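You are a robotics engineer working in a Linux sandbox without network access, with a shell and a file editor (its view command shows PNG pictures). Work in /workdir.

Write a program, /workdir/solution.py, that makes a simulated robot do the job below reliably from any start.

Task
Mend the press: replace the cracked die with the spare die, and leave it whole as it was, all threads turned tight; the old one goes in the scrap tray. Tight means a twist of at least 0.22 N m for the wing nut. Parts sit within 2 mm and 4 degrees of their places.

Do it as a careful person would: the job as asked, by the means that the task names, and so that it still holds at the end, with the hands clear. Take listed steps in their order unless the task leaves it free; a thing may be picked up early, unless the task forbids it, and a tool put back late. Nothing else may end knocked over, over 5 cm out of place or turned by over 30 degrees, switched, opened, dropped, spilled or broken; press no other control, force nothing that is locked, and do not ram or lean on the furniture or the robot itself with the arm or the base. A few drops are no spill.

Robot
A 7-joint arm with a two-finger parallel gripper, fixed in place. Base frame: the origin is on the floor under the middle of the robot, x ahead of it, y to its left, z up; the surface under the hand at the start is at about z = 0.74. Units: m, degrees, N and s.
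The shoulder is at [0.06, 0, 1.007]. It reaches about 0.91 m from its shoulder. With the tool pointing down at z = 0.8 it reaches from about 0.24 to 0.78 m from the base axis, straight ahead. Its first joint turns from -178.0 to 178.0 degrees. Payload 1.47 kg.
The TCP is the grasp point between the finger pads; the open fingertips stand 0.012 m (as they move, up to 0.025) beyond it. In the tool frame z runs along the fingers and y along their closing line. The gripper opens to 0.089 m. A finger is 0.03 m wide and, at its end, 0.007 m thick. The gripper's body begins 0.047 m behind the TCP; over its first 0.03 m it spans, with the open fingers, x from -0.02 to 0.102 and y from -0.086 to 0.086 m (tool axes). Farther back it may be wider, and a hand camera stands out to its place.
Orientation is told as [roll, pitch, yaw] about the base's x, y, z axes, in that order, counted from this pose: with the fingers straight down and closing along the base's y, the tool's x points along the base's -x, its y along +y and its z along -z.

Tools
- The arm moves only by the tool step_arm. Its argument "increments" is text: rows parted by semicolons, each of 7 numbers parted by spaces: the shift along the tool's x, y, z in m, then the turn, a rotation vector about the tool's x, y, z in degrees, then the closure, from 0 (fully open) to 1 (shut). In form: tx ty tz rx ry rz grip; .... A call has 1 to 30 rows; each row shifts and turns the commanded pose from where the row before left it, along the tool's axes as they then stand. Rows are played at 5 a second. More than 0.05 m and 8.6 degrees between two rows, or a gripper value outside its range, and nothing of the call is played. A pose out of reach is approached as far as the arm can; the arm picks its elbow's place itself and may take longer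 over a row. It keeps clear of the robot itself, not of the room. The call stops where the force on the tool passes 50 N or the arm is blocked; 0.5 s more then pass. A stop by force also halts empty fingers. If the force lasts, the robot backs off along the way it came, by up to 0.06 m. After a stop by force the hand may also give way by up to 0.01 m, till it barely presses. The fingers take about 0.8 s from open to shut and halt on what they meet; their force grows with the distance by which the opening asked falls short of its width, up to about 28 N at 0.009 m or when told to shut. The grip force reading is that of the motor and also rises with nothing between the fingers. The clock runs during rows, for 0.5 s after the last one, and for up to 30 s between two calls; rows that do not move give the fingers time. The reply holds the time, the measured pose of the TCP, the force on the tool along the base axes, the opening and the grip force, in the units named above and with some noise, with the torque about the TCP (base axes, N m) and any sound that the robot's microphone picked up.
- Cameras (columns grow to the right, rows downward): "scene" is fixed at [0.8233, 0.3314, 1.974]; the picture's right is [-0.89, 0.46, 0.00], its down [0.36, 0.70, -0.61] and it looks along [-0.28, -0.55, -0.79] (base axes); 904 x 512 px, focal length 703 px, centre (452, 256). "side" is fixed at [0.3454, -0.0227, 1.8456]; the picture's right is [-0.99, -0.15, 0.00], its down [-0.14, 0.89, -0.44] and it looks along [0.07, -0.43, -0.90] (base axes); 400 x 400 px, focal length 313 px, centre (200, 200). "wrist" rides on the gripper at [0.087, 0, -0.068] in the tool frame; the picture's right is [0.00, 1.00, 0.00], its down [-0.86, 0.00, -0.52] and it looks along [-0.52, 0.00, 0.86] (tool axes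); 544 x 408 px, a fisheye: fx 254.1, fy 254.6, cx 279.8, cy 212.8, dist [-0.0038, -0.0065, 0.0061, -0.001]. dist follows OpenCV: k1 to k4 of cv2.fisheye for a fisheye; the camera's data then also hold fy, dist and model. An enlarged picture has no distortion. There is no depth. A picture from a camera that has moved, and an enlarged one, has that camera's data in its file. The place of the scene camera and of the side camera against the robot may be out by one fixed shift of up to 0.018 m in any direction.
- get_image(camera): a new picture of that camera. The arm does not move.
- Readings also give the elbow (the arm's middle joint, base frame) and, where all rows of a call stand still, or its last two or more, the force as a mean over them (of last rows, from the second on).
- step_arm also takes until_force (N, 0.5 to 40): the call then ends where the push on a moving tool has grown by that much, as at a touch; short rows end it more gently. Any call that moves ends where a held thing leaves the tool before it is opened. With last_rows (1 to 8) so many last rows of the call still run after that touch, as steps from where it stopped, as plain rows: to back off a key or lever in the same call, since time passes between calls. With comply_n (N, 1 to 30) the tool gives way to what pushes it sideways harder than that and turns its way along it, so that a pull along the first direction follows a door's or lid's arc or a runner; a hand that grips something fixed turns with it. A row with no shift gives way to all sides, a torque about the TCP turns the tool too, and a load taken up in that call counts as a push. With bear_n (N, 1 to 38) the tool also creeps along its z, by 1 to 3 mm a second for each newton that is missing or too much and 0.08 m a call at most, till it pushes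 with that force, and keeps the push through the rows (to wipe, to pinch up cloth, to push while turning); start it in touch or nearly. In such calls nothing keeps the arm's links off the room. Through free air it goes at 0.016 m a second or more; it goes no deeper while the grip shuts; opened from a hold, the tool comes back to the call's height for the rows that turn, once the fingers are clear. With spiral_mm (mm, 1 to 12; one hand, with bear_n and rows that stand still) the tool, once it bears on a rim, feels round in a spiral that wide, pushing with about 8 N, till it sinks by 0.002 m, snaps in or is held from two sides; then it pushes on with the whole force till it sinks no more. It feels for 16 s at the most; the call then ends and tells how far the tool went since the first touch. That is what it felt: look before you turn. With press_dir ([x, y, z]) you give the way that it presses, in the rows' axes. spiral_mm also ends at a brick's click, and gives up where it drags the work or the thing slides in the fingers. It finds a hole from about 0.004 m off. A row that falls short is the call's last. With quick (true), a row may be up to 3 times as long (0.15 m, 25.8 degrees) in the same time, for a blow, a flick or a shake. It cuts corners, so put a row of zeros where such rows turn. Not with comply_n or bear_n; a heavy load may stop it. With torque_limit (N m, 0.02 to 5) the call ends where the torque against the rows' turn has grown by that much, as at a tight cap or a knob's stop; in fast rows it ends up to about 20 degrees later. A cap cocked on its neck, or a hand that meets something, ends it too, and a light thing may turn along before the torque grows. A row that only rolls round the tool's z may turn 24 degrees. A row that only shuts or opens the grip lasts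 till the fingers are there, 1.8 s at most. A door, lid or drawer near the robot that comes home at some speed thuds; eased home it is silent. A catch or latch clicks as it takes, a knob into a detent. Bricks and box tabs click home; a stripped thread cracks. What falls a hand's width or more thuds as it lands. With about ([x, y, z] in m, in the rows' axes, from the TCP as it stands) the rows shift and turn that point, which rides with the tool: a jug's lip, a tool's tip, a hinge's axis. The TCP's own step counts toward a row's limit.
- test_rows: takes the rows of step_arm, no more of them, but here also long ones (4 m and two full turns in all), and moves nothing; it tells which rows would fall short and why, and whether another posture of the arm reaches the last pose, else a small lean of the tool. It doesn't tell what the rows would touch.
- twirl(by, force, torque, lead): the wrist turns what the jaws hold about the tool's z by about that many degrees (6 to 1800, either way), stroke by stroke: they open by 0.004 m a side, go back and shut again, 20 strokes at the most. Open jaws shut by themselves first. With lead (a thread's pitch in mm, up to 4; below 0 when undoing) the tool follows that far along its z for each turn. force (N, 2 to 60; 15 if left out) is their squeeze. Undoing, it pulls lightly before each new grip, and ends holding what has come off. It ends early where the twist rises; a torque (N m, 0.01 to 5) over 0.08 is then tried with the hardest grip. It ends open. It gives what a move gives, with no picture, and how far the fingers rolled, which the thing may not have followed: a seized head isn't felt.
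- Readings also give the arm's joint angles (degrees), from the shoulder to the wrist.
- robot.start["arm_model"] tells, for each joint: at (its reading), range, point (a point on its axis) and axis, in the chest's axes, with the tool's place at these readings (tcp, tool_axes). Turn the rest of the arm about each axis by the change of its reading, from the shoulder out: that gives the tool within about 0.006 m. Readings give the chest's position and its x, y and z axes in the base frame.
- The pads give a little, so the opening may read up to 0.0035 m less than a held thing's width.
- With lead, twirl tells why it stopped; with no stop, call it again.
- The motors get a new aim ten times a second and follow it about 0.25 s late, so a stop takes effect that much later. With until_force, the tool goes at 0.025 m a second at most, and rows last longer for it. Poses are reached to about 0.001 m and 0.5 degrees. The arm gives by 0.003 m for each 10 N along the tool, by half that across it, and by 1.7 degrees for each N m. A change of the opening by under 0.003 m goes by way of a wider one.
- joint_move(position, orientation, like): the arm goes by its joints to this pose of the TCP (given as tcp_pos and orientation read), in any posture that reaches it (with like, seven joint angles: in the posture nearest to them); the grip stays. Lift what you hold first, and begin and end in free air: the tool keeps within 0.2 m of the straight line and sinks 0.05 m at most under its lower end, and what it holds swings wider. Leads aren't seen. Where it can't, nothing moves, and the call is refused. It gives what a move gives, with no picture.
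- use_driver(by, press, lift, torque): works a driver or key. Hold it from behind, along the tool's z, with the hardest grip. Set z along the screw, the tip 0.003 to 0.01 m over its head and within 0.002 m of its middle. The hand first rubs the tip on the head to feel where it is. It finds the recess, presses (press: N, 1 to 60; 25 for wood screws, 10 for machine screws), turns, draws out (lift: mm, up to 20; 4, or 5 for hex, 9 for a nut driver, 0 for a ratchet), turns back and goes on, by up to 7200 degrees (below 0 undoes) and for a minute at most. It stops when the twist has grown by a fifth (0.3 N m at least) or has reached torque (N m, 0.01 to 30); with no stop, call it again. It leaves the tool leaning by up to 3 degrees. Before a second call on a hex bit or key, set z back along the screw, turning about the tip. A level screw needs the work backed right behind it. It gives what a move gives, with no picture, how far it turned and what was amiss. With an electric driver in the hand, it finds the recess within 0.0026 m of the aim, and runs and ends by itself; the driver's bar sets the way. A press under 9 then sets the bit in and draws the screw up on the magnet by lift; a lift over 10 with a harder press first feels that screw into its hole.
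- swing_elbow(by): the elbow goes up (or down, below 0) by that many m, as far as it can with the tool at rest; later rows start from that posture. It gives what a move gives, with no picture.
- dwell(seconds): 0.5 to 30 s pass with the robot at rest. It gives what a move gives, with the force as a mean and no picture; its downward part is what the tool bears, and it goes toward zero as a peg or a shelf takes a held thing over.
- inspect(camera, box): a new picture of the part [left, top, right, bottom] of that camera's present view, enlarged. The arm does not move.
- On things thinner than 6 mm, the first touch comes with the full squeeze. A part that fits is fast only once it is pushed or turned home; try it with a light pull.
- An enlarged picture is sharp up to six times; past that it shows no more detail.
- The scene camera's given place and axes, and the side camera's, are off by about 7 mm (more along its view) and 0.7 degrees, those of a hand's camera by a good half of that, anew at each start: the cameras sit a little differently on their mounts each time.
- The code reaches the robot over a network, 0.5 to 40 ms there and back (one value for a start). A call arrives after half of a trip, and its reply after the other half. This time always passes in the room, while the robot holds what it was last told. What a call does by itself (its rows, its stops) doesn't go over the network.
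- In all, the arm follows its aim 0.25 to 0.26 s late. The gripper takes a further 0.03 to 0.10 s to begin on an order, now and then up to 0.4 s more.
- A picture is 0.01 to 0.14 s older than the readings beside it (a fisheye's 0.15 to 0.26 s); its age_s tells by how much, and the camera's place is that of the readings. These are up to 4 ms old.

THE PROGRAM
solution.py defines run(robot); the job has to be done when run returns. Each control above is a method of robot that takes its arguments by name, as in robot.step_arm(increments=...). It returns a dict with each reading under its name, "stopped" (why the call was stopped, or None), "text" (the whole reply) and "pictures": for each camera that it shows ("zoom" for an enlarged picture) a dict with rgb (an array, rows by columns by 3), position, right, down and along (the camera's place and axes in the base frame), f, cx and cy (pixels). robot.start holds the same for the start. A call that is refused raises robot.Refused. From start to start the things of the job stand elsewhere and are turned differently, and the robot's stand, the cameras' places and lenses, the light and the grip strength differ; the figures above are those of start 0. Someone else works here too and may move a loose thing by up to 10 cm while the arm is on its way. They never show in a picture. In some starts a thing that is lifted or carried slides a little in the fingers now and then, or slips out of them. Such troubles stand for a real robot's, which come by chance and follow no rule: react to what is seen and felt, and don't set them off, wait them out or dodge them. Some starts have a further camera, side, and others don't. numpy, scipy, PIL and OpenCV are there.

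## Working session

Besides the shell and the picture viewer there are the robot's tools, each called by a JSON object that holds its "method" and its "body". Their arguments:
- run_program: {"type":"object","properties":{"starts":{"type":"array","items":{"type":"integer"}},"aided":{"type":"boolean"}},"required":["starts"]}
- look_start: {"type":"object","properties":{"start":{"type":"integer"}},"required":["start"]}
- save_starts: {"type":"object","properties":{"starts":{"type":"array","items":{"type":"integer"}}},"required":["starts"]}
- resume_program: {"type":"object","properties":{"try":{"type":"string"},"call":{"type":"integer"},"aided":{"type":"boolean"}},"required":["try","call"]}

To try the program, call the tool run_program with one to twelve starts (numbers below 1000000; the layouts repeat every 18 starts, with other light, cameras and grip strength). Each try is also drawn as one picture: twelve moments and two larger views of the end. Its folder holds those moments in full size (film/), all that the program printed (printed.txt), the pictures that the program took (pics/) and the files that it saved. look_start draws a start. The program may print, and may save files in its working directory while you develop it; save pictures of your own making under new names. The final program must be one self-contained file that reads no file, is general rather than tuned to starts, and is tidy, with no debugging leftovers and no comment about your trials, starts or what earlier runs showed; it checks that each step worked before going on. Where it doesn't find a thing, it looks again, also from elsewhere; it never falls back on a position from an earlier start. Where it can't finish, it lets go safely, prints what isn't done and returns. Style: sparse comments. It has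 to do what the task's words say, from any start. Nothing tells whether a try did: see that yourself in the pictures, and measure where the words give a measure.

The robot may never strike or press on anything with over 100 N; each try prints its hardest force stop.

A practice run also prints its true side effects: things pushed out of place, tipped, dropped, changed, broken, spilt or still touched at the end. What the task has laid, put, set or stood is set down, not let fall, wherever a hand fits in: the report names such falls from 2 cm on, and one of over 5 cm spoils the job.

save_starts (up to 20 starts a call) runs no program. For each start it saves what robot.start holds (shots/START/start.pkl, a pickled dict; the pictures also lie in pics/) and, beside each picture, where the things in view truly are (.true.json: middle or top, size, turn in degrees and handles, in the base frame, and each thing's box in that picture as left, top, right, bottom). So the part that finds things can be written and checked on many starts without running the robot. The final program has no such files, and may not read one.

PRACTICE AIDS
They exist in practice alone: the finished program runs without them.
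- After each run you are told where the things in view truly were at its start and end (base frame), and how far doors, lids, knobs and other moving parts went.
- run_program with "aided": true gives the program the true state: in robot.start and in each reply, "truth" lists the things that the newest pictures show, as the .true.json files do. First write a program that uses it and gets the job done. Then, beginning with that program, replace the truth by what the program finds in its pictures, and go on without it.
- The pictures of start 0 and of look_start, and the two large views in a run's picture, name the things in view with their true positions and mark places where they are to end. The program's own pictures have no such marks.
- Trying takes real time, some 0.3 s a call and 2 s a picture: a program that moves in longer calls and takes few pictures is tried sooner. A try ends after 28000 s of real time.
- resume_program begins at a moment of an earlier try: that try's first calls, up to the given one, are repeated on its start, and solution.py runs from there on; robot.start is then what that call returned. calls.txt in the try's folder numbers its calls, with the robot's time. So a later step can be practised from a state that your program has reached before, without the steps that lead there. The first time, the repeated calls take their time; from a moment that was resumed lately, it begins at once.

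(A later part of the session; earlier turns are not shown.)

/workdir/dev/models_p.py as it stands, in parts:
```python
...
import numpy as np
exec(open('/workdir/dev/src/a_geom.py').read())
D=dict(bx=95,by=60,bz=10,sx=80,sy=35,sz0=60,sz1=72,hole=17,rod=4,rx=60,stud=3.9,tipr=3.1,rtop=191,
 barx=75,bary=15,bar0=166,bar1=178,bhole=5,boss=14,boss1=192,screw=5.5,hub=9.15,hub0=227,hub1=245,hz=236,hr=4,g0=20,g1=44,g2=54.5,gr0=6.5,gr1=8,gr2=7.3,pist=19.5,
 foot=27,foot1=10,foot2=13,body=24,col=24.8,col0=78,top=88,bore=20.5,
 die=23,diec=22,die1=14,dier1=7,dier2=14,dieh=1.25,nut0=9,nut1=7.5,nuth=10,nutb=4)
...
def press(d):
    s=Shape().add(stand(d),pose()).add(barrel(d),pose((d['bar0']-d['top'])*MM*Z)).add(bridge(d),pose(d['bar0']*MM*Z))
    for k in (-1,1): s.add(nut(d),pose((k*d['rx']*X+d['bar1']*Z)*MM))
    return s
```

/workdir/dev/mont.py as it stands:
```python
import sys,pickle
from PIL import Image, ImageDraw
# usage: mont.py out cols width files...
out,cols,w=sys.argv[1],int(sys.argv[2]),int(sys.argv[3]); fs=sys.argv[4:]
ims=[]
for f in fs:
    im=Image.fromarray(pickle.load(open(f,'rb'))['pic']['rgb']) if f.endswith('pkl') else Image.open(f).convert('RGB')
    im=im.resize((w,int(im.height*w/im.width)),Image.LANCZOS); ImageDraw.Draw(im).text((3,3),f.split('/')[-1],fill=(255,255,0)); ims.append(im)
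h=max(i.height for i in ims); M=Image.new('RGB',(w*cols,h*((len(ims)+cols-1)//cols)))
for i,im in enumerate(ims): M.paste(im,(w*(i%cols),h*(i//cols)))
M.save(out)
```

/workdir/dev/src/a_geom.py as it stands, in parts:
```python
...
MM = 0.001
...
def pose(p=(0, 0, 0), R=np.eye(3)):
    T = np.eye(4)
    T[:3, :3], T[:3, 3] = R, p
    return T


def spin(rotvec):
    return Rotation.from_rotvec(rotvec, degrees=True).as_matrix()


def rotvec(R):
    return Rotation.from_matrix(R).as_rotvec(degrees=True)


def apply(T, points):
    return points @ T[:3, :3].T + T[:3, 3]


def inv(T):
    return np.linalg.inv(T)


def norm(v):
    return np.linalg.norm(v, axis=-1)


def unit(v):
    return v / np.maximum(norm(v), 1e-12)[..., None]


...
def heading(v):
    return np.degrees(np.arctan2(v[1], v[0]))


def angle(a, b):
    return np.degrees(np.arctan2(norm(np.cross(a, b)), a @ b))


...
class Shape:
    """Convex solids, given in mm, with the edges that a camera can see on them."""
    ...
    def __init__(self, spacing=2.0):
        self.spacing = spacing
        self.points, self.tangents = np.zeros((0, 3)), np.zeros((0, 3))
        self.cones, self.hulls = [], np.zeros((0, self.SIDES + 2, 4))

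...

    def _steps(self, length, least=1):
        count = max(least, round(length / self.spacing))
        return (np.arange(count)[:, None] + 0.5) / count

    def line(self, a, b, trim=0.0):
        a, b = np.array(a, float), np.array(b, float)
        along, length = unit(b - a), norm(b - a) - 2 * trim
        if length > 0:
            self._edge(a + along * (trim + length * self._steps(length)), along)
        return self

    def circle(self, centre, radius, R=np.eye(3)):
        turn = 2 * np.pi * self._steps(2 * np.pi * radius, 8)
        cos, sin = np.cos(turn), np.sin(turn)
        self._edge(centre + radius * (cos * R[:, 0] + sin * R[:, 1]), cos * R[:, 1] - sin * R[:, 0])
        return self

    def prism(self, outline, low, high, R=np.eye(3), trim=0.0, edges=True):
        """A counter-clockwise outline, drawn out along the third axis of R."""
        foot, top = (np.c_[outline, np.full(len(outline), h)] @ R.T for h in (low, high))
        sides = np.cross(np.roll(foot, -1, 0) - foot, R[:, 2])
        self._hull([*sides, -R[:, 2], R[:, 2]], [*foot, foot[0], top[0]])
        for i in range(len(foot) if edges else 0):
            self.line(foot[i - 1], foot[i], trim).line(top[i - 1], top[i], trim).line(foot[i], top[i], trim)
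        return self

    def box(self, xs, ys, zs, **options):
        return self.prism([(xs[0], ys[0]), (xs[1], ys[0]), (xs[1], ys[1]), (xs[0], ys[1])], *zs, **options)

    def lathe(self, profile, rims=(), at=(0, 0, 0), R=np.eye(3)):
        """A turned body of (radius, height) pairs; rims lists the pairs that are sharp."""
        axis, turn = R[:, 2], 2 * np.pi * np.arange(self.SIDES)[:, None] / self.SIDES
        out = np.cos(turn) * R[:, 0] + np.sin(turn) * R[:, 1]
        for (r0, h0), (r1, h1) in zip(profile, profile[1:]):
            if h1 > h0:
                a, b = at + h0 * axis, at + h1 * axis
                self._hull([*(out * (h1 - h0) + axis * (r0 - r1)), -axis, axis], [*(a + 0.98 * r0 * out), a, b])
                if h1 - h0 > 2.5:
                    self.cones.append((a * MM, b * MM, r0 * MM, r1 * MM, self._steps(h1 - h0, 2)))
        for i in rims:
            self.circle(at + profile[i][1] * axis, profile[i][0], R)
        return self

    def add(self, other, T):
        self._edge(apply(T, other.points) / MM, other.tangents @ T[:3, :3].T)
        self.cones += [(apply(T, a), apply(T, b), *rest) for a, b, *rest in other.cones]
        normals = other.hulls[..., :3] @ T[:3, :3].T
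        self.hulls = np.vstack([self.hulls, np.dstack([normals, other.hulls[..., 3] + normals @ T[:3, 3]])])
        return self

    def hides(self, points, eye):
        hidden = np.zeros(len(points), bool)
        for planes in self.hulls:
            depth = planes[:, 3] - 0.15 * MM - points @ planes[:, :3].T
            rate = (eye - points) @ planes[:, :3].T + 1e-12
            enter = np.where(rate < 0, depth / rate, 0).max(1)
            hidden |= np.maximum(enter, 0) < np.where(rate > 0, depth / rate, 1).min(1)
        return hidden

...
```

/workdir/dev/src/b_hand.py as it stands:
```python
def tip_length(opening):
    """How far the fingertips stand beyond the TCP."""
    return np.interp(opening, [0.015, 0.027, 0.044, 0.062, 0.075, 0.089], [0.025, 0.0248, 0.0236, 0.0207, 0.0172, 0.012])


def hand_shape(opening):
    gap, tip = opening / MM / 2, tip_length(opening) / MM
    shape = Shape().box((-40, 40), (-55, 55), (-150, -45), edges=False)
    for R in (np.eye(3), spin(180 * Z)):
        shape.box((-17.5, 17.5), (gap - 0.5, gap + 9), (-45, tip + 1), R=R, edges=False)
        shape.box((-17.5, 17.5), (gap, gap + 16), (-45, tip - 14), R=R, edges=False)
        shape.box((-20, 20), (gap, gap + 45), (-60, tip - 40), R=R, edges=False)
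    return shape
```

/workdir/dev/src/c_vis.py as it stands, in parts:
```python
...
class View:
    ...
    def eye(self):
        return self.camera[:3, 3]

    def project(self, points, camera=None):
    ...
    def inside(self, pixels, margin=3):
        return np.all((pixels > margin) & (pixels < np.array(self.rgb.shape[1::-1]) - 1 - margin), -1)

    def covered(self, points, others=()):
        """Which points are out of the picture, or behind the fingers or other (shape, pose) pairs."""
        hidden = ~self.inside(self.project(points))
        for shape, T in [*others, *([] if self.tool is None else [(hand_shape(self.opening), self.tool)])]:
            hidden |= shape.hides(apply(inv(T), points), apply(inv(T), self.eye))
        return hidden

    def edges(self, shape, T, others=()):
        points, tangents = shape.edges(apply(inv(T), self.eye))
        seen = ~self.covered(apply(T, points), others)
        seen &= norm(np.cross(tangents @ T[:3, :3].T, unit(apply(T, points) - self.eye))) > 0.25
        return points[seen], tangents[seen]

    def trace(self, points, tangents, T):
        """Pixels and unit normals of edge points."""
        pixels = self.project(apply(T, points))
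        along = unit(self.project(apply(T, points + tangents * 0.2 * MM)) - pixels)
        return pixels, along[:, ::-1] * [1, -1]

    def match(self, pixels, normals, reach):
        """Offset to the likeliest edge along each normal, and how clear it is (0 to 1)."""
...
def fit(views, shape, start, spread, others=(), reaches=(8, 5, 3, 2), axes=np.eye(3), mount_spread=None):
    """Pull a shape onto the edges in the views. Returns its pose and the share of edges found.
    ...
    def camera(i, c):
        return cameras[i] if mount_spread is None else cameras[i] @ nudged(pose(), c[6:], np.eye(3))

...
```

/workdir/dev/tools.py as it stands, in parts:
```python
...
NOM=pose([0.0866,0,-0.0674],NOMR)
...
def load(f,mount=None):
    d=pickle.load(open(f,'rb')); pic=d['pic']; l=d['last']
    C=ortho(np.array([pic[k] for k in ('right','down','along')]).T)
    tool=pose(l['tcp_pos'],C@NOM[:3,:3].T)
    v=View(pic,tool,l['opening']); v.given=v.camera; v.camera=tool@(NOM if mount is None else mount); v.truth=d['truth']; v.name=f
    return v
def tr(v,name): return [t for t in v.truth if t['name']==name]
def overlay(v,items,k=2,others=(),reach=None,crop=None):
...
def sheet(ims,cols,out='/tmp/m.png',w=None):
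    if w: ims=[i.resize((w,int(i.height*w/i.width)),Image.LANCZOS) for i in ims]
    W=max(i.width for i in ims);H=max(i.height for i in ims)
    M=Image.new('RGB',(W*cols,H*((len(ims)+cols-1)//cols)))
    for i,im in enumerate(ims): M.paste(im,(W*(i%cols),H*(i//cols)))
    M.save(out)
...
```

View /tmp/m.png

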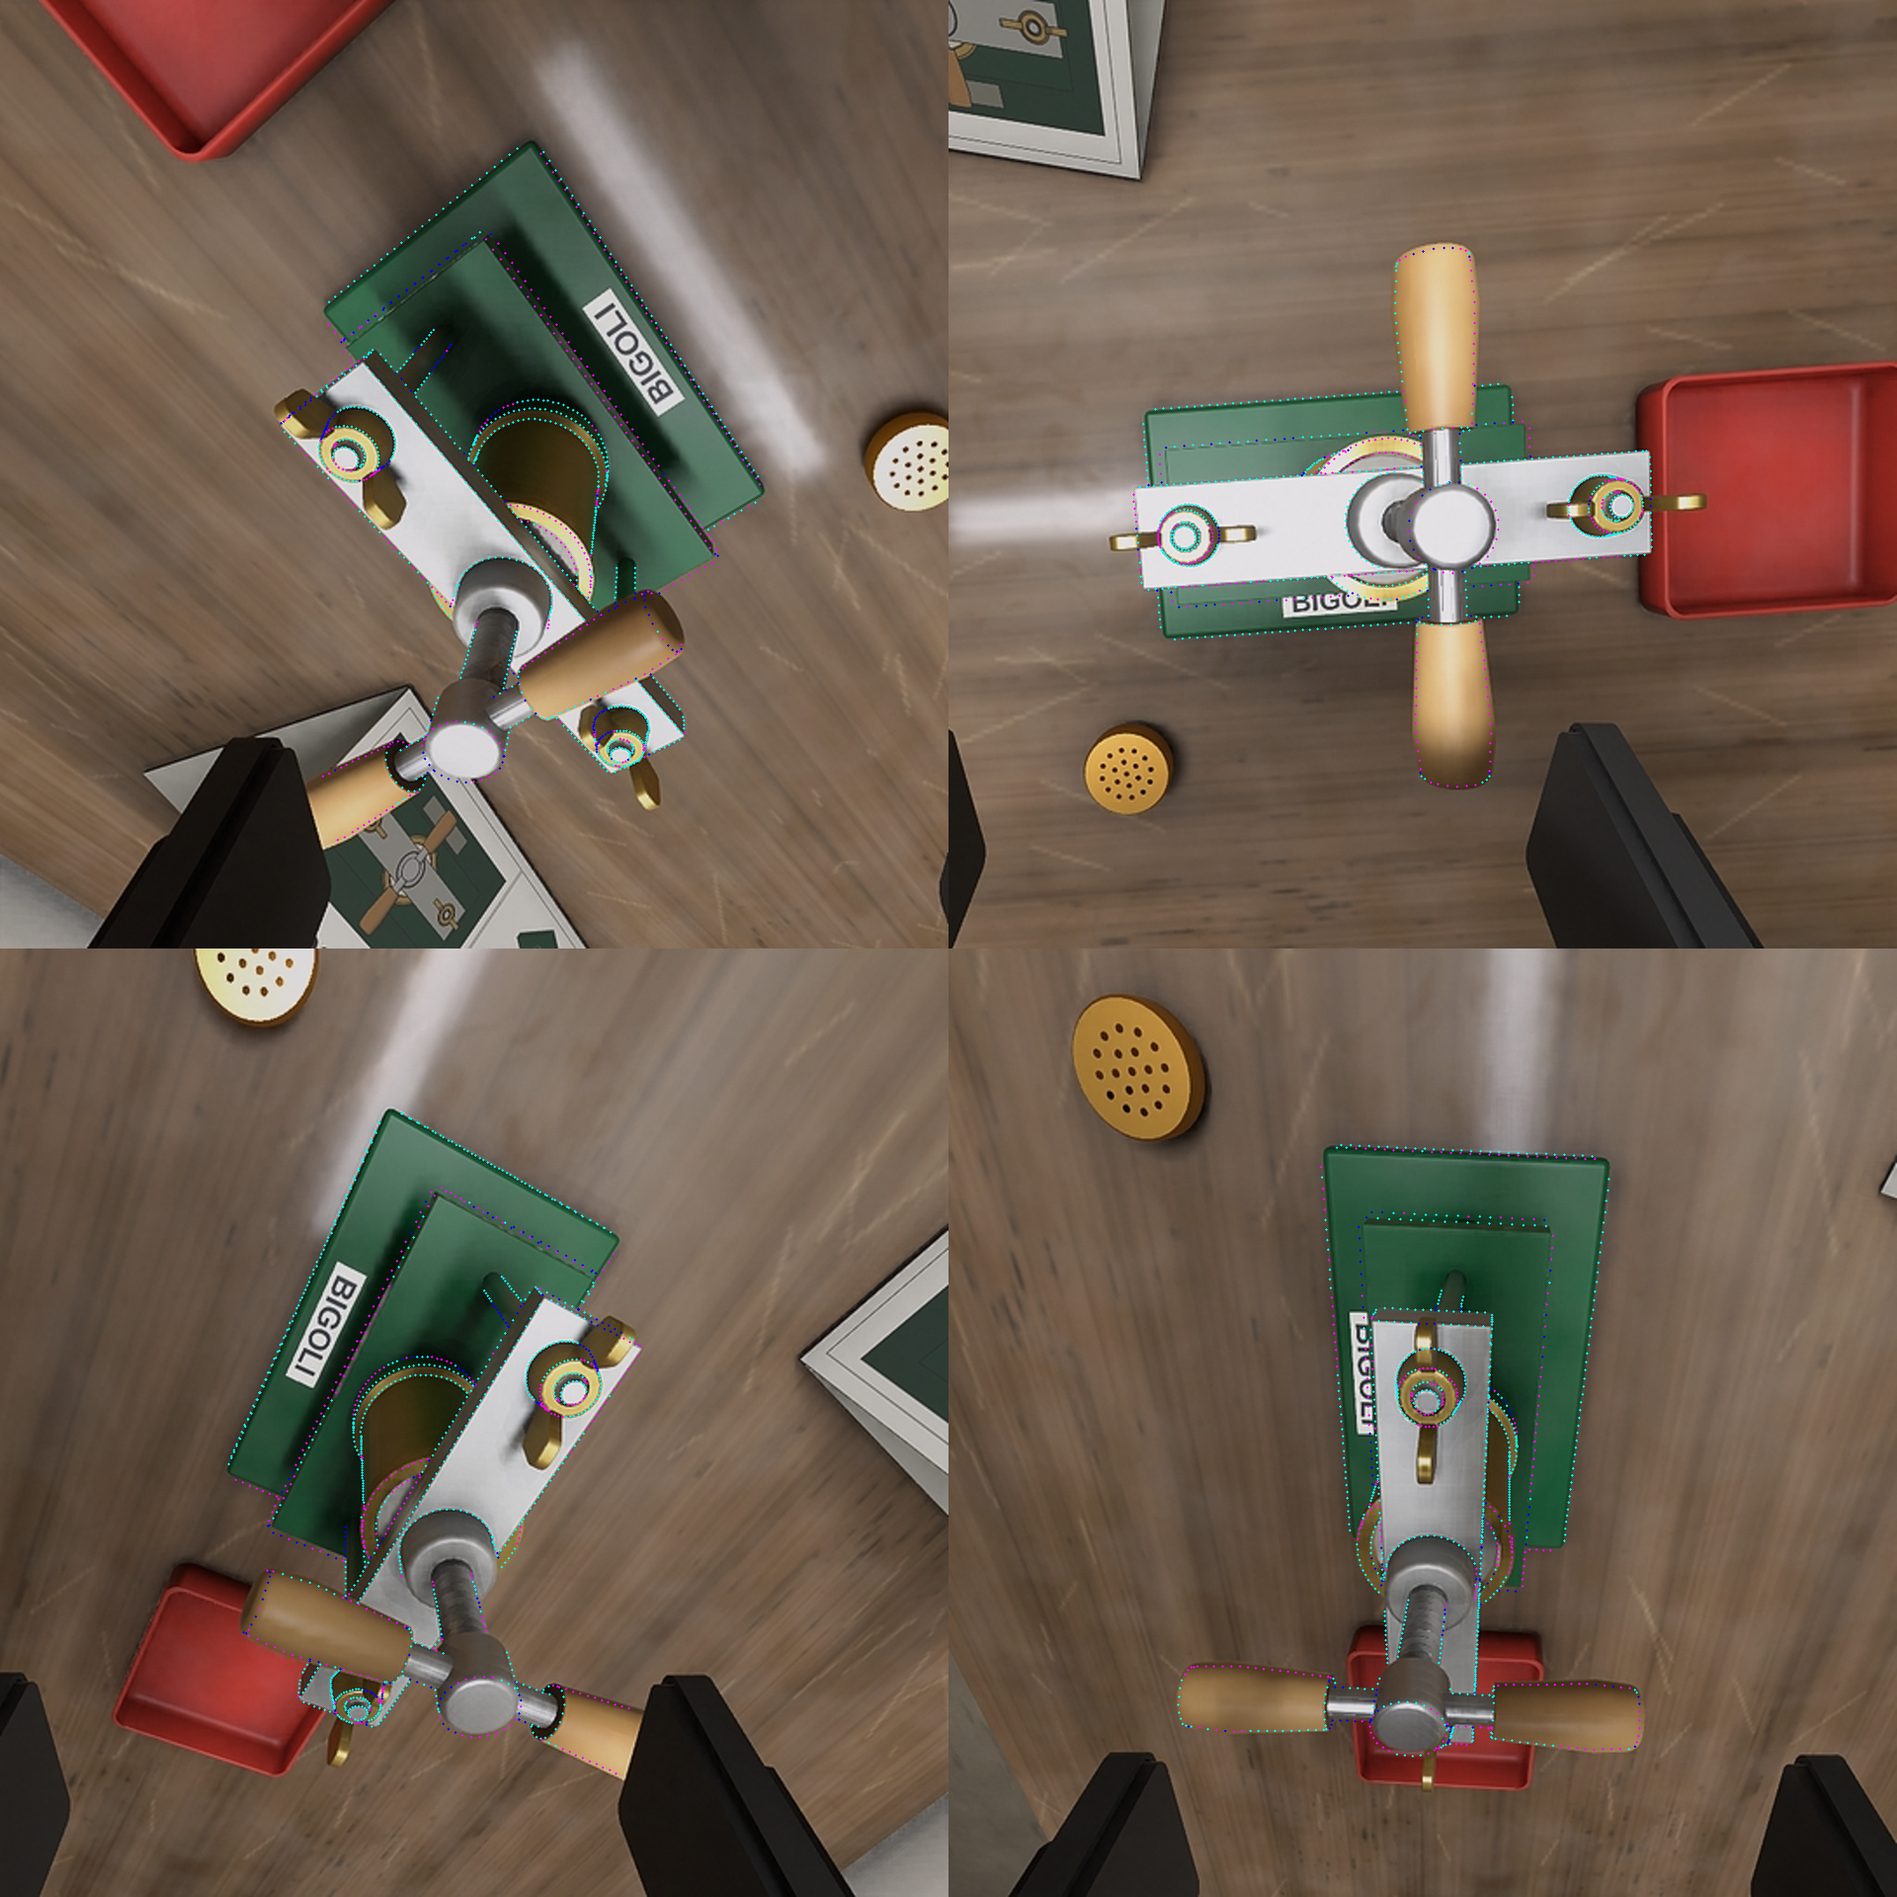

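```bash
cd /workdir/dev && cat > dims.py <<'EOF'
def raw_edges(shape,eye):
    h=shape.hides; shape.hides=lambda P,e:np.zeros(len(P),bool); r=shape.edges(eye); shape.hides=h; return r
def dim_step(D,keys,obs,reach,prior=1.0):
    """obs: list of (view, maker, T, others)"""
    A=[];b=[];w=[]; cache={}
    def mk(maker,k,e):
        if (maker,k,e) not in cache: cache[maker,k,e]=maker({**D,k:D[k]+e} if k else D)
        return cache[maker,k,e]
    for v,maker,T,others in obs:
        S=mk(maker,None,0); eye=apply(inv(T),v.eye); P,t=raw_edges(S,eye)
        m=~S.hides(P,eye)&~v.covered(apply(T,P),others)&(norm(np.cross(t,unit(P-eye)))>0.25)
        if not m.any(): continue
        px,n=v.trace(P[m],t[m],T); off,cl=v.match(px,n,reach); J=[]
        for k in keys:
            for e in (0.002,-0.002,0.0001):
                Q=raw_edges(mk(maker,k,e),eye)[0]
                if len(Q)==len(P) and norm(Q-P).max()<1e-4: J.append(np.sum((v.project(apply(T,Q[m]))-px)*n,1)/e); break
            else: J.append(np.zeros(m.sum()))
        A.append(np.array(J).T);b.append(off);w.append(cl)
    A=np.vstack(A);b=np.concatenate(b);w=np.concatenate(w);x=np.zeros(len(keys))
    for s in (1,.6,.4,.4):
        W=A.T*w/(1+((b-A@x)/(s*reach))**2)**2/4; H=W@A+np.eye(len(keys))/prior**2; x=np.linalg.solve(H,W@b)
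    for k,d in zip(keys,x): D[k]=round(D[k]+d,3)
    return dict(zip(keys,np.sqrt(np.diag(np.linalg.inv(H)))))
EOF
cat > t2.py <<'EOF'
import time
for f in ['models_p.py','src/b_hand.py','src/c_vis.py','tools.py','dims.py']: exec(open('/workdir/dev/'+f).read())
D.update(sx=78.5,sy=34,gr0=7,gr1=8.6,gr2=8,g2=55,bore=20)
sets=[]
for st in [18,21,23,25,28,30]:
    vs=[load(f) for f in sorted(glob.glob(f'/workdir/runs/017_start{st}/cal*.pkl'))]
    t=tr(vs[0],'brass barrel')[0]; sets.append([st,vs,pose([*t['centre'][:2],0.74],spin(t['yaw']*Z)),t])
keys='bx by bz sx sy sz0 sz1 rod rx tipr rtop barx bary bar0 boss boss1 screw hub hub0 hub1 hz hr g0 g2 gr0 gr1 gr2 foot foot1 foot2 body col bore nut0 nut1 nuth'.split()
for it in range(6):
    S=press(D); obs=[]
    for s in sets:
        st,vs,T,t=s
        T,sc=fit(vs,S,T,[20,20,20,.05,.05,10],reaches=(20,14,8,5,3,2) if it==0 else (3,2),mount_spread=[5,5,5,.6,.6,.6]); s[2]=T
        M=inv(NOM)@inv(vs[0].tool)@vs[0].camera
        if it in(0,5): print(st,t['centre'],T[:3,3]*1000,round(heading(T[:3,0]),2),round(sc,2),M[:3,3]*1000,rotvec(M[:3,:3]))
        obs+=[(v,press,T,()) for v in vs]
    sd=dim_step(D,keys,obs,4 if it<2 else 2.5)
print({k:(round(float(D[k]),2),round(float(sd[k]),2)) for k in keys})
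pickle.dump((D,{s[0]:inv(s[1][0].tool)@s[1][0].camera for s in sets}),open('/tmp/D1.pkl','wb'))
EOF
time python3 t2.py
```

```text
18 [0.332, -0.481, 0.862] [ 332.59 -480.86  739.49] -135.03 0.66 [ 1.52  0.55 -8.53] [ 0.06 -0.41 -0.11]
21 [0.474, -0.481, 0.862] [ 474.15 -480.53  740.74] -134.84 0.68 [-0.07  0.74 -2.71] [ 0.03 -0.01 -0.32]
23 [0.474, -0.41, 0.862] [ 473.71 -410.43  739.87] -135.28 0.67 [-1.45  2.69 -3.75] [0.07 0.31 0.48]
25 [0.525, 0.045, 0.862] [525.3   45.18 740.76] -89.88 0.65 [1.07 2.75 0.73] [ 0.19  0.22 -0.13]
28 [0.474, -0.481, 0.862] [ 473.99 -481.3   739.19] -135.13 0.65 [ 1.68  2.58 -8.26] [ 0.08 -0.51  0.22]
30 [0.403, -0.41, 0.862] [ 403.07 -410.07  740.27] -134.85 0.65 [ 1.39  2.16 -0.64] [ 0.22 -0.39 -0.41]
18 [0.332, -0.481, 0.862] [ 332.69 -480.86  739.33] -135.03 0.72 [ 1.67  0.86 -8.37] [ 0.12 -0.45 -0.13]
21 [0.474, -0.481, 0.862] [ 474.3  -480.53  740.26] -134.94 0.76 [ 0.04  0.93 -2.46] [ 0.1  -0.05 -0.23]
23 [0.474, -0.41, 0.862] [ 473.95 -410.32  739.53] -135.25 0.75 [-1.67  2.82 -3.69] [0.11 0.37 0.46]
25 [0.525, 0.045, 0.862] [525.32  45.21 740.35] -89.88 0.72 [1.11 2.83 0.99] [ 0.21  0.2  -0.13]
28 [0.474, -0.481, 0.862] [ 474.15 -481.43  738.88] -135.17 0.73 [ 1.78  2.91 -8.08] [ 0.15 -0.54  0.26]
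30 [0.403, -0.41, 0.862] [ 403.27 -409.98  740.28] -134.75 0.73 [ 1.1   2.52 -0.79] [ 0.28 -0.31 -0.5 ]
{'bx': (95.29, 0.05), 'by': (60.29, 0.04), 'bz': (6.23, 0.22), 'sx': (77.88, 0.07), 'sy': (33.89, 0.05), 'sz0': (58.77, 0.35), 'sz1': (71.28, 0.17), 'rod': (3.91, 0.06), 'rx': (60.18, 0.03), 'tipr': (2.83, 0.04), 'rtop': (191.22, 0.1), 'barx': (75.0, 0.05), 'bary': (14.88, 0.02), 'bar0': (166.04, 0.08), 'boss': (13.8, 0.04), 'boss1': (192.0, 1.0), 'screw': (5.84, 0.05), 'hub': (8.52, 0.05), 'hub0': (227.0, 1.0), 'hub1': (244.95, 0.09), 'hz': (236.28, 0.04), 'hr': (3.93, 0.05), 'g0': (20.05, 0.05), 'g2': (55.03, 0.09), 'gr0': (6.81, 0.04), 'gr1': (8.87, 0.05), 'gr2': (7.82, 0.09), 'foot': (27.06, 0.05), 'foot1': (11.23, 0.24), 'foot2': (13.93, 0.27), 'body': (23.99, 0.06), 'col': (25.6, 0.04), 'bore': (21.02, 0.06), 'nut0': (8.86, 0.03), 'nut1': (7.3, 0.03), 'nuth': (10.85, 0.07)}
real	0m26.497s
user	0m27.078s
sys	0m0.364s
```

```bash
cd /workdir; python3 - <<'EOF'
import json,glob
S={}
for f in glob.glob('shots/*/pics/*.true.json'):
    for t in json.load(open(f))['things']: S.setdefault(t['name'],set()).add(tuple(t['size']))
print(S)
EOF
ls runs/013_start13 runs/002_start13; python3 dev/mont.py /tmp/m.png 3 560 runs/003_start13/g{0,25,50,75,90,100}.pkl
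```

```text
{'spare die': {(0.046, 0.046, 0.022)}, 'brass barrel': {(0.054, 0.054, 0.088)}, 'press bridge': {(0.15, 0.112, 0.097)}, 'wing nut': {(0.039, 0.018, 0.022)}, 'scrap tray': {(0.114, 0.114), (0.12, 0.12, 0.03)}, 'press stand': {(0.19, 0.12, 0.191)}, 'cracked die': {(0.046, 0.046, 0.022)}}
runs/002_start13:
calls.txt
film.png
printed.txt
solution.py
z_c1.png
z_c2.png
z_c3.png
z_c4.png
z_card.png
z_die.png
z_press.png
z_top.png

runs/013_start13:
calls.txt
film.png
printed.txt
solution.py
```

View /tmp/m.png

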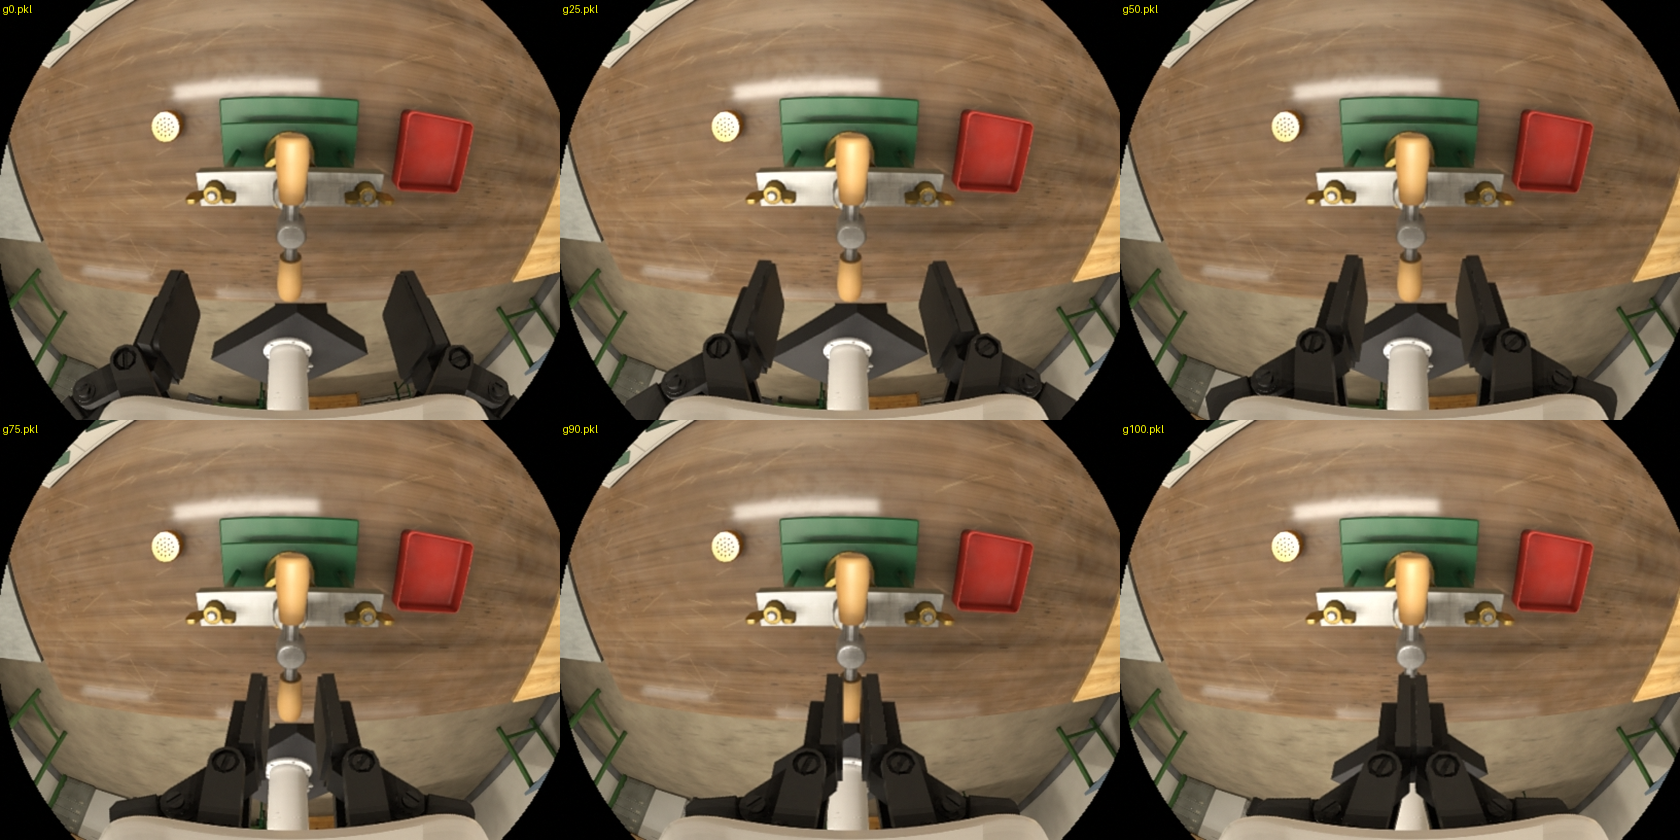

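```bash
cd /workdir/dev && python3 - <<'EOF'
s=open('src/a_geom.py').read()
s=s.replace("""        self.points, self.tangents = np.zeros((0, 3)), np.zeros((0, 3))
""","""        self.points, self.tangents, self.skin = np.zeros((3, 0, 3))
""")
s=s.replace("""        for i in range(len(foot) if edges else 0):
            self.line(foot[i - 1], foot[i], trim).line(top[i - 1], top[i], trim).line(foot[i], top[i], trim)
        return self
""","""        for i in range(len(foot)):
            for a, b in ((foot[i - 1], foot[i]), (top[i - 1], top[i]), (foot[i], top[i])):
                self._cover(a, b)
                if edges:
                    self.line(a, b, trim)
        return self
""")
s=s.replace("""    def _steps(self""","""    def _cover(self, a, b):
        self.skin = np.vstack([self.skin, np.linspace(a, b, 2 + int(norm(b - a).max() / 12)).reshape(-1, 3) * MM])

    def _steps(self""")
s=s.replace("""                if h1 - h0 > 2.5:""","""                self._cover(a + r0 * out, b + r1 * out)
                if h1 - h0 > 2.5:""")
s=s.replace("""        self.cones += [(apply""","""        self.skin = np.vstack([self.skin, apply(T, other.skin)])
        self.cones += [(apply""")
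s=s.replace("""    def hides(self""","""    def distance(self, points):
        \"\"\"About how far each point lies outside the solids.\"\"\"
        return np.min([(points @ planes[:, :3].T - planes[:, 3]).max(1) for planes in self.hulls], 0)

    def hides(self""")
open('src/a_geom.py','w').write(s)
s=open('src/c_vis.py').read()
s=s.replace("""        hidden = ~self.inside(self.project(points))
""","""        hidden = ~self.inside(self.project(points)) | (unit(points - self.eye) @ self.camera[:3, 2] < 0.52)
""")
open('src/c_vis.py','w').write(s)
EOF
cat > src/b_hand.py <<'EOF'
def tip_length(opening):
    """How far the fingertips stand beyond the TCP."""
    return np.interp(opening, [0.015, 0.027, 0.044, 0.062, 0.075, 0.089], [0.025, 0.0248, 0.0236, 0.0207, 0.0172, 0.012])


def hand_shape(opening, camera=False):
    gap, tip = opening / MM / 2, tip_length(opening) / MM
    shape = Shape().box((-23, 38), (-53, 53), (-82, -47), edges=False)
    for side in (np.eye(3), spin(180 * Z)):
        shape.box((-16.5, 16.5), (gap, gap + 7.5), (tip - 50, tip), R=side, edges=False)
        shape.box((-16.5, 16.5), (gap, gap + 15), (tip - 50, tip - 15), R=side, edges=False)
        knuckle = [(gap, -82), (gap + 45, -82), (gap + 45, tip - 60), (gap + 20, tip - 35), (gap, tip - 35)]
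        shape.prism(knuckle, -17, 17, side @ np.array([Y, Z, X]).T, edges=False)
    if camera:
        shape.box((38, 112), (-16, 16), (-150, -62), edges=False).box((-57, 45), (-53, 53), (-270, -82), edges=False)
    return shape

EOF
cat > t3.py <<'EOF'
import time
for f in ['models_p.py','src/b_hand.py','src/c_vis.py','tools.py','dims.py']: exec(open('/workdir/dev/'+f).read())
D,M=pickle.load(open('/tmp/D1.pkl','rb'))
R='/workdir/runs/'
vs=[load(R+f'003_start13/{n}.pkl') for n in 'z0 z1 z2 w0 w1 w2 y0 y1 y2'.split()]
t=tr(vs[0],'brass barrel')[0]; T=pose([*t['centre'][:2],0.74],spin(t['yaw']*Z)); S=press(D)
T,sc=fit(vs[:6],S,T,[20,20,.01,.05,.05,10],reaches=(20,14,8,5,3,2),mount_spread=[8,8,8,.6,.6,.6])
m=inv(vs[0].tool)@vs[0].camera; print(T[:3,3]*1000,heading(T[:3,0]),sc,(inv(NOM)@m)[:3,3]*1000,rotvec((inv(NOM)@m)[:3,:3]))
M[13]=m; pickle.dump((D,M),open('/tmp/D1.pkl','wb'))
ims=[]
for n in ['003_start13/g0','003_start13/g75','003_start13/g100','015_start13/die_l']:
    v=load(R+n+'.pkl',m); H,W=v.rgb.shape[:2]; im=Image.fromarray(v.rgb).resize((W*2,H*2)); d=ImageDraw.Draw(im)
    for p in v.project(apply(v.tool,hand_shape(v.opening).skin)):
        d.ellipse([2*p[0]-1,2*p[1]-1,2*p[0]+2,2*p[1]+2],fill=(0,255,255))
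    ims.append(im)
sheet(ims,2,w=800)
EOF
python3 t3.py
```

```text
[ 438.19 -374.66  740.  ] -135.24845860473246 0.6773668457430865 [-1.46 -0.37  0.84] [ 0.08 -0.14 -0.07]
```

View /tmp/m.png

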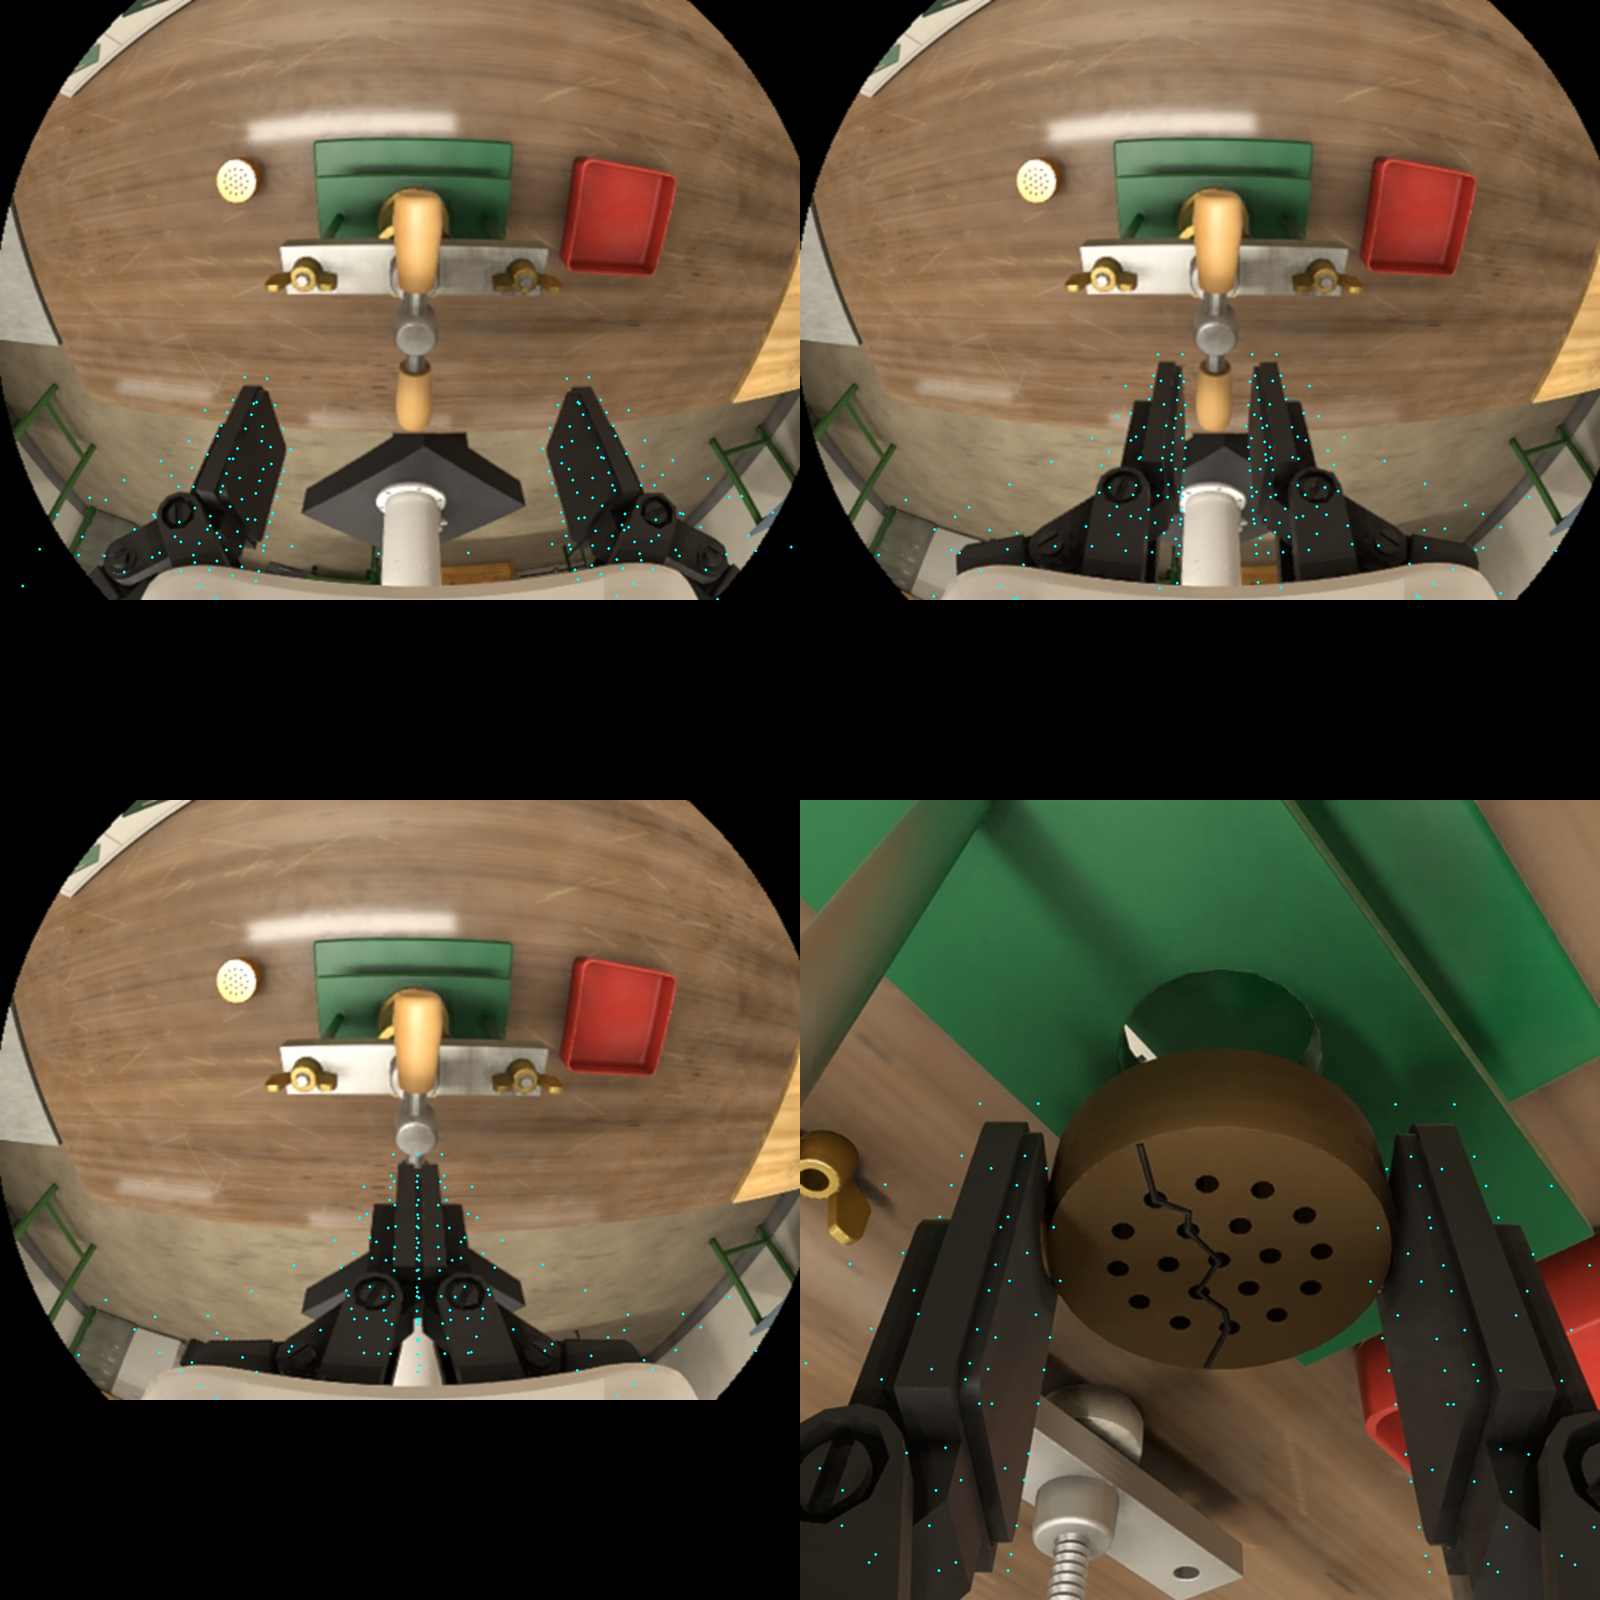

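```bash
cd /workdir/dev && cat >> models_p.py <<'EOF'
def die(d,holes=True):
    s=Shape(2).lathe([(d['spig'],-8),(d['spig'],0),(d['die'],0),(d['die'],d['die1']-d['diech']),(d['diec'],d['die1'])],[0,2,4])
    s.spacing=1
    if holes:
        for r,n in ((0,1),(d['dier1'],6),(d['dier2'],12)):
            for k in range(n): s.circle(spin(360/n*k*Z)@X*r+d['die1']*Z,d['dieh'])
    return s
EOF
cat > t4.py <<'EOF'
import time
for f in ['models_p.py','src/b_hand.py','src/c_vis.py','tools.py','dims.py']: exec(open('/workdir/dev/'+f).read())
D,M=pickle.load(open('/tmp/D1.pkl','rb')); D.update(spig=16.5,diech=0.8,diec=22.3,dier1=6.5,dier2=13.5,dieh=1.5,bz=8,sz1=72,sz0=60,boss1=192)
R='/workdir/runs/015_start13/'
L=lambda n:load(R+n+'.pkl',M[13])
def start(v,name,dz):
    t=tr(v,name)[0]; return pose(np.array(t['centre'])-dz*MM*Z,spin(t['yaw']*Z))
items=[]
for n,name,mk,dz,free in [('spare','spare die',die,3,0),('spare_h','spare die',die,3,1),('seated','spare die',die,3,0),('die_l','cracked die',die,3,1),('barrel_l','brass barrel',barrel,44,1),('barrel','brass barrel',barrel,44,0),('bridge_l','press bridge',bridge,30.5,1),('stand0','press stand',stand,95.5,0),('stand1','press stand',stand,95.5,0),('hole0','press stand',stand,95.5,0),('barrel','press stand',stand,95.5,0)]:
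    v=L(n); T=start(v,name,dz)
    if not free: T[2,3]=round(T[2,3]*500)/500 if mk is not stand else 0.74
    sp=[3,3,3,3,3,10] if free else [3,3,.05,.05,.05,10]
    if mk is die:
        T=max((fit([v],die(D),T@pose(R=spin(a*Z)),sp,reaches=(10,6,3)) for a in range(0,60,6)),key=lambda r:r[1])[0]
    items.append([v,mk,T,sp,name])
for it in range(6):
    for i in items:
        v,mk,T,sp,name=i; i[2],sc=fit([v],mk(D),T,sp,reaches=(8,5,3,2) if it==0 else (3,2))
        if it in (0,5): print(v.name.split('/')[-1],name,tr(v,name)[0]['centre'],tr(v,name)[0]['yaw'],i[2][:3,3]*1000,round(heading(i[2][:3,0]),2),round(angle(i[2][:3,2],Z),2),round(sc,2))
    keys='die diec dier1 dier2 dieh foot foot1 foot2 body col bore hole sx sy sz0 bhole tipr rod stud'.split()
    sd=dim_step(D,keys,[(v,mk,T,()) for v,mk,T,_,_ in items],5 if it<3 else 3)
print({k:(round(float(D[k]),2),round(float(sd[k]),2)) for k in keys})
sheet([overlay(v,[(mk(D),T)]) for v,mk,T,_,_ in items[:9]],3,w=660)
pickle.dump((D,M),open('/tmp/D2.pkl','wb'))
EOF
python3 t4.py
```

```text
spare.pkl spare die [0.582, -0.272, 0.751] -110.0 [ 581.51 -272.26  747.99] -110.11 0.0 0.46
spare_h.pkl spare die [0.581, -0.273, 0.975] -110.0 [ 580.49 -273.53  972.91] -49.82 1.43 0.65
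seated.pkl spare die [0.438, -0.375, 0.815] -110.0 [ 437.31 -374.92  812.  ] -109.91 0.01 0.47
die_l.pkl cracked die [0.438, -0.374, 0.846] -135.0 [ 438.21 -373.73  843.12] -75.17 1.32 0.66
barrel_l.pkl brass barrel [0.439, -0.375, 0.892] -135.0 [ 438.73 -375.52  848.73] -134.12 0.03 0.81
barrel.pkl brass barrel [0.438, -0.376, 0.862] -134.0 [ 438.09 -376.04  818.  ] -132.46 0.01 0.85
bridge_l.pkl press bridge [0.438, -0.375, 0.997] -135.0 [ 438.13 -375.47  966.36] -135.15 0.03 0.75
stand0.pkl press stand [0.438, -0.375, 0.836] -135.0 [ 437.89 -375.    740.  ] -135.14 0.01 0.75
stand1.pkl press stand [0.438, -0.375, 0.836] -135.0 [ 438.31 -374.48  740.  ] -135.26 0.02 0.82
hole0.pkl press stand [0.438, -0.375, 0.836] -135.0 [ 437.59 -375.33  740.  ] -135.15 0.0 0.49
barrel.pkl press stand [0.438, -0.375, 0.836] -135.0 [ 438.24 -374.86  740.  ] -135.2 0.02 0.49
spare.pkl spare die [0.582, -0.272, 0.751] -110.0 [ 581.38 -272.22  747.95] -110.02 0.02 0.85
spare_h.pkl spare die [0.581, -0.273, 0.975] -110.0 [ 580.13 -273.58  972.85] -49.94 0.07 0.94
seated.pkl spare die [0.438, -0.375, 0.815] -110.0 [ 437.18 -374.93  812.02] -109.86 0.0 0.91
die_l.pkl cracked die [0.438, -0.374, 0.846] -135.0 [ 437.91 -373.75  843.12] -75.15 0.09 0.9
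barrel_l.pkl brass barrel [0.439, -0.375, 0.892] -135.0 [ 438.68 -375.53  848.74] -134.16 0.02 0.81
barrel.pkl brass barrel [0.438, -0.376, 0.862] -134.0 [ 438.07 -376.03  818.01] -132.47 0.01 0.87
bridge_l.pkl press bridge [0.438, -0.375, 0.997] -135.0 [ 438.12 -375.47  966.36] -135.16 0.04 0.76
stand0.pkl press stand [0.438, -0.375, 0.836] -135.0 [ 437.9  -374.98  739.96] -135.15 0.03 0.78
stand1.pkl press stand [0.438, -0.375, 0.836] -135.0 [ 438.43 -374.47  739.99] -135.31 0.05 0.81
hole0.pkl press stand [0.438, -0.375, 0.836] -135.0 [ 438.01 -375.08  740.01] -135.19 0.01 0.75
barrel.pkl press stand [0.438, -0.375, 0.836] -135.0 [ 438.14 -374.89  739.99] -135.17 0.05 0.52
{'die': (23.09, 0.03), 'diec': (21.89, 0.02), 'dier1': (6.54, 0.03), 'dier2': (13.07, 0.02), 'dieh': (1.37, 0.01), 'foot': (27.1, 0.06), 'foot1': (11.45, 0.33), 'foot2': (13.85, 0.35), 'body': (24.06, 0.06), 'col': (25.57, 0.04), 'bore': (21.0, 0.05), 'hole': (17.44, 0.05), 'sx': (77.79, 0.11), 'sy': (33.98, 0.05), 'sz0': (59.43, 0.56), 'bhole': (4.41, 0.27), 'tipr': (3.0, 0.07), 'rod': (3.95, 0.04), 'stud': (3.96, 0.06)}
```

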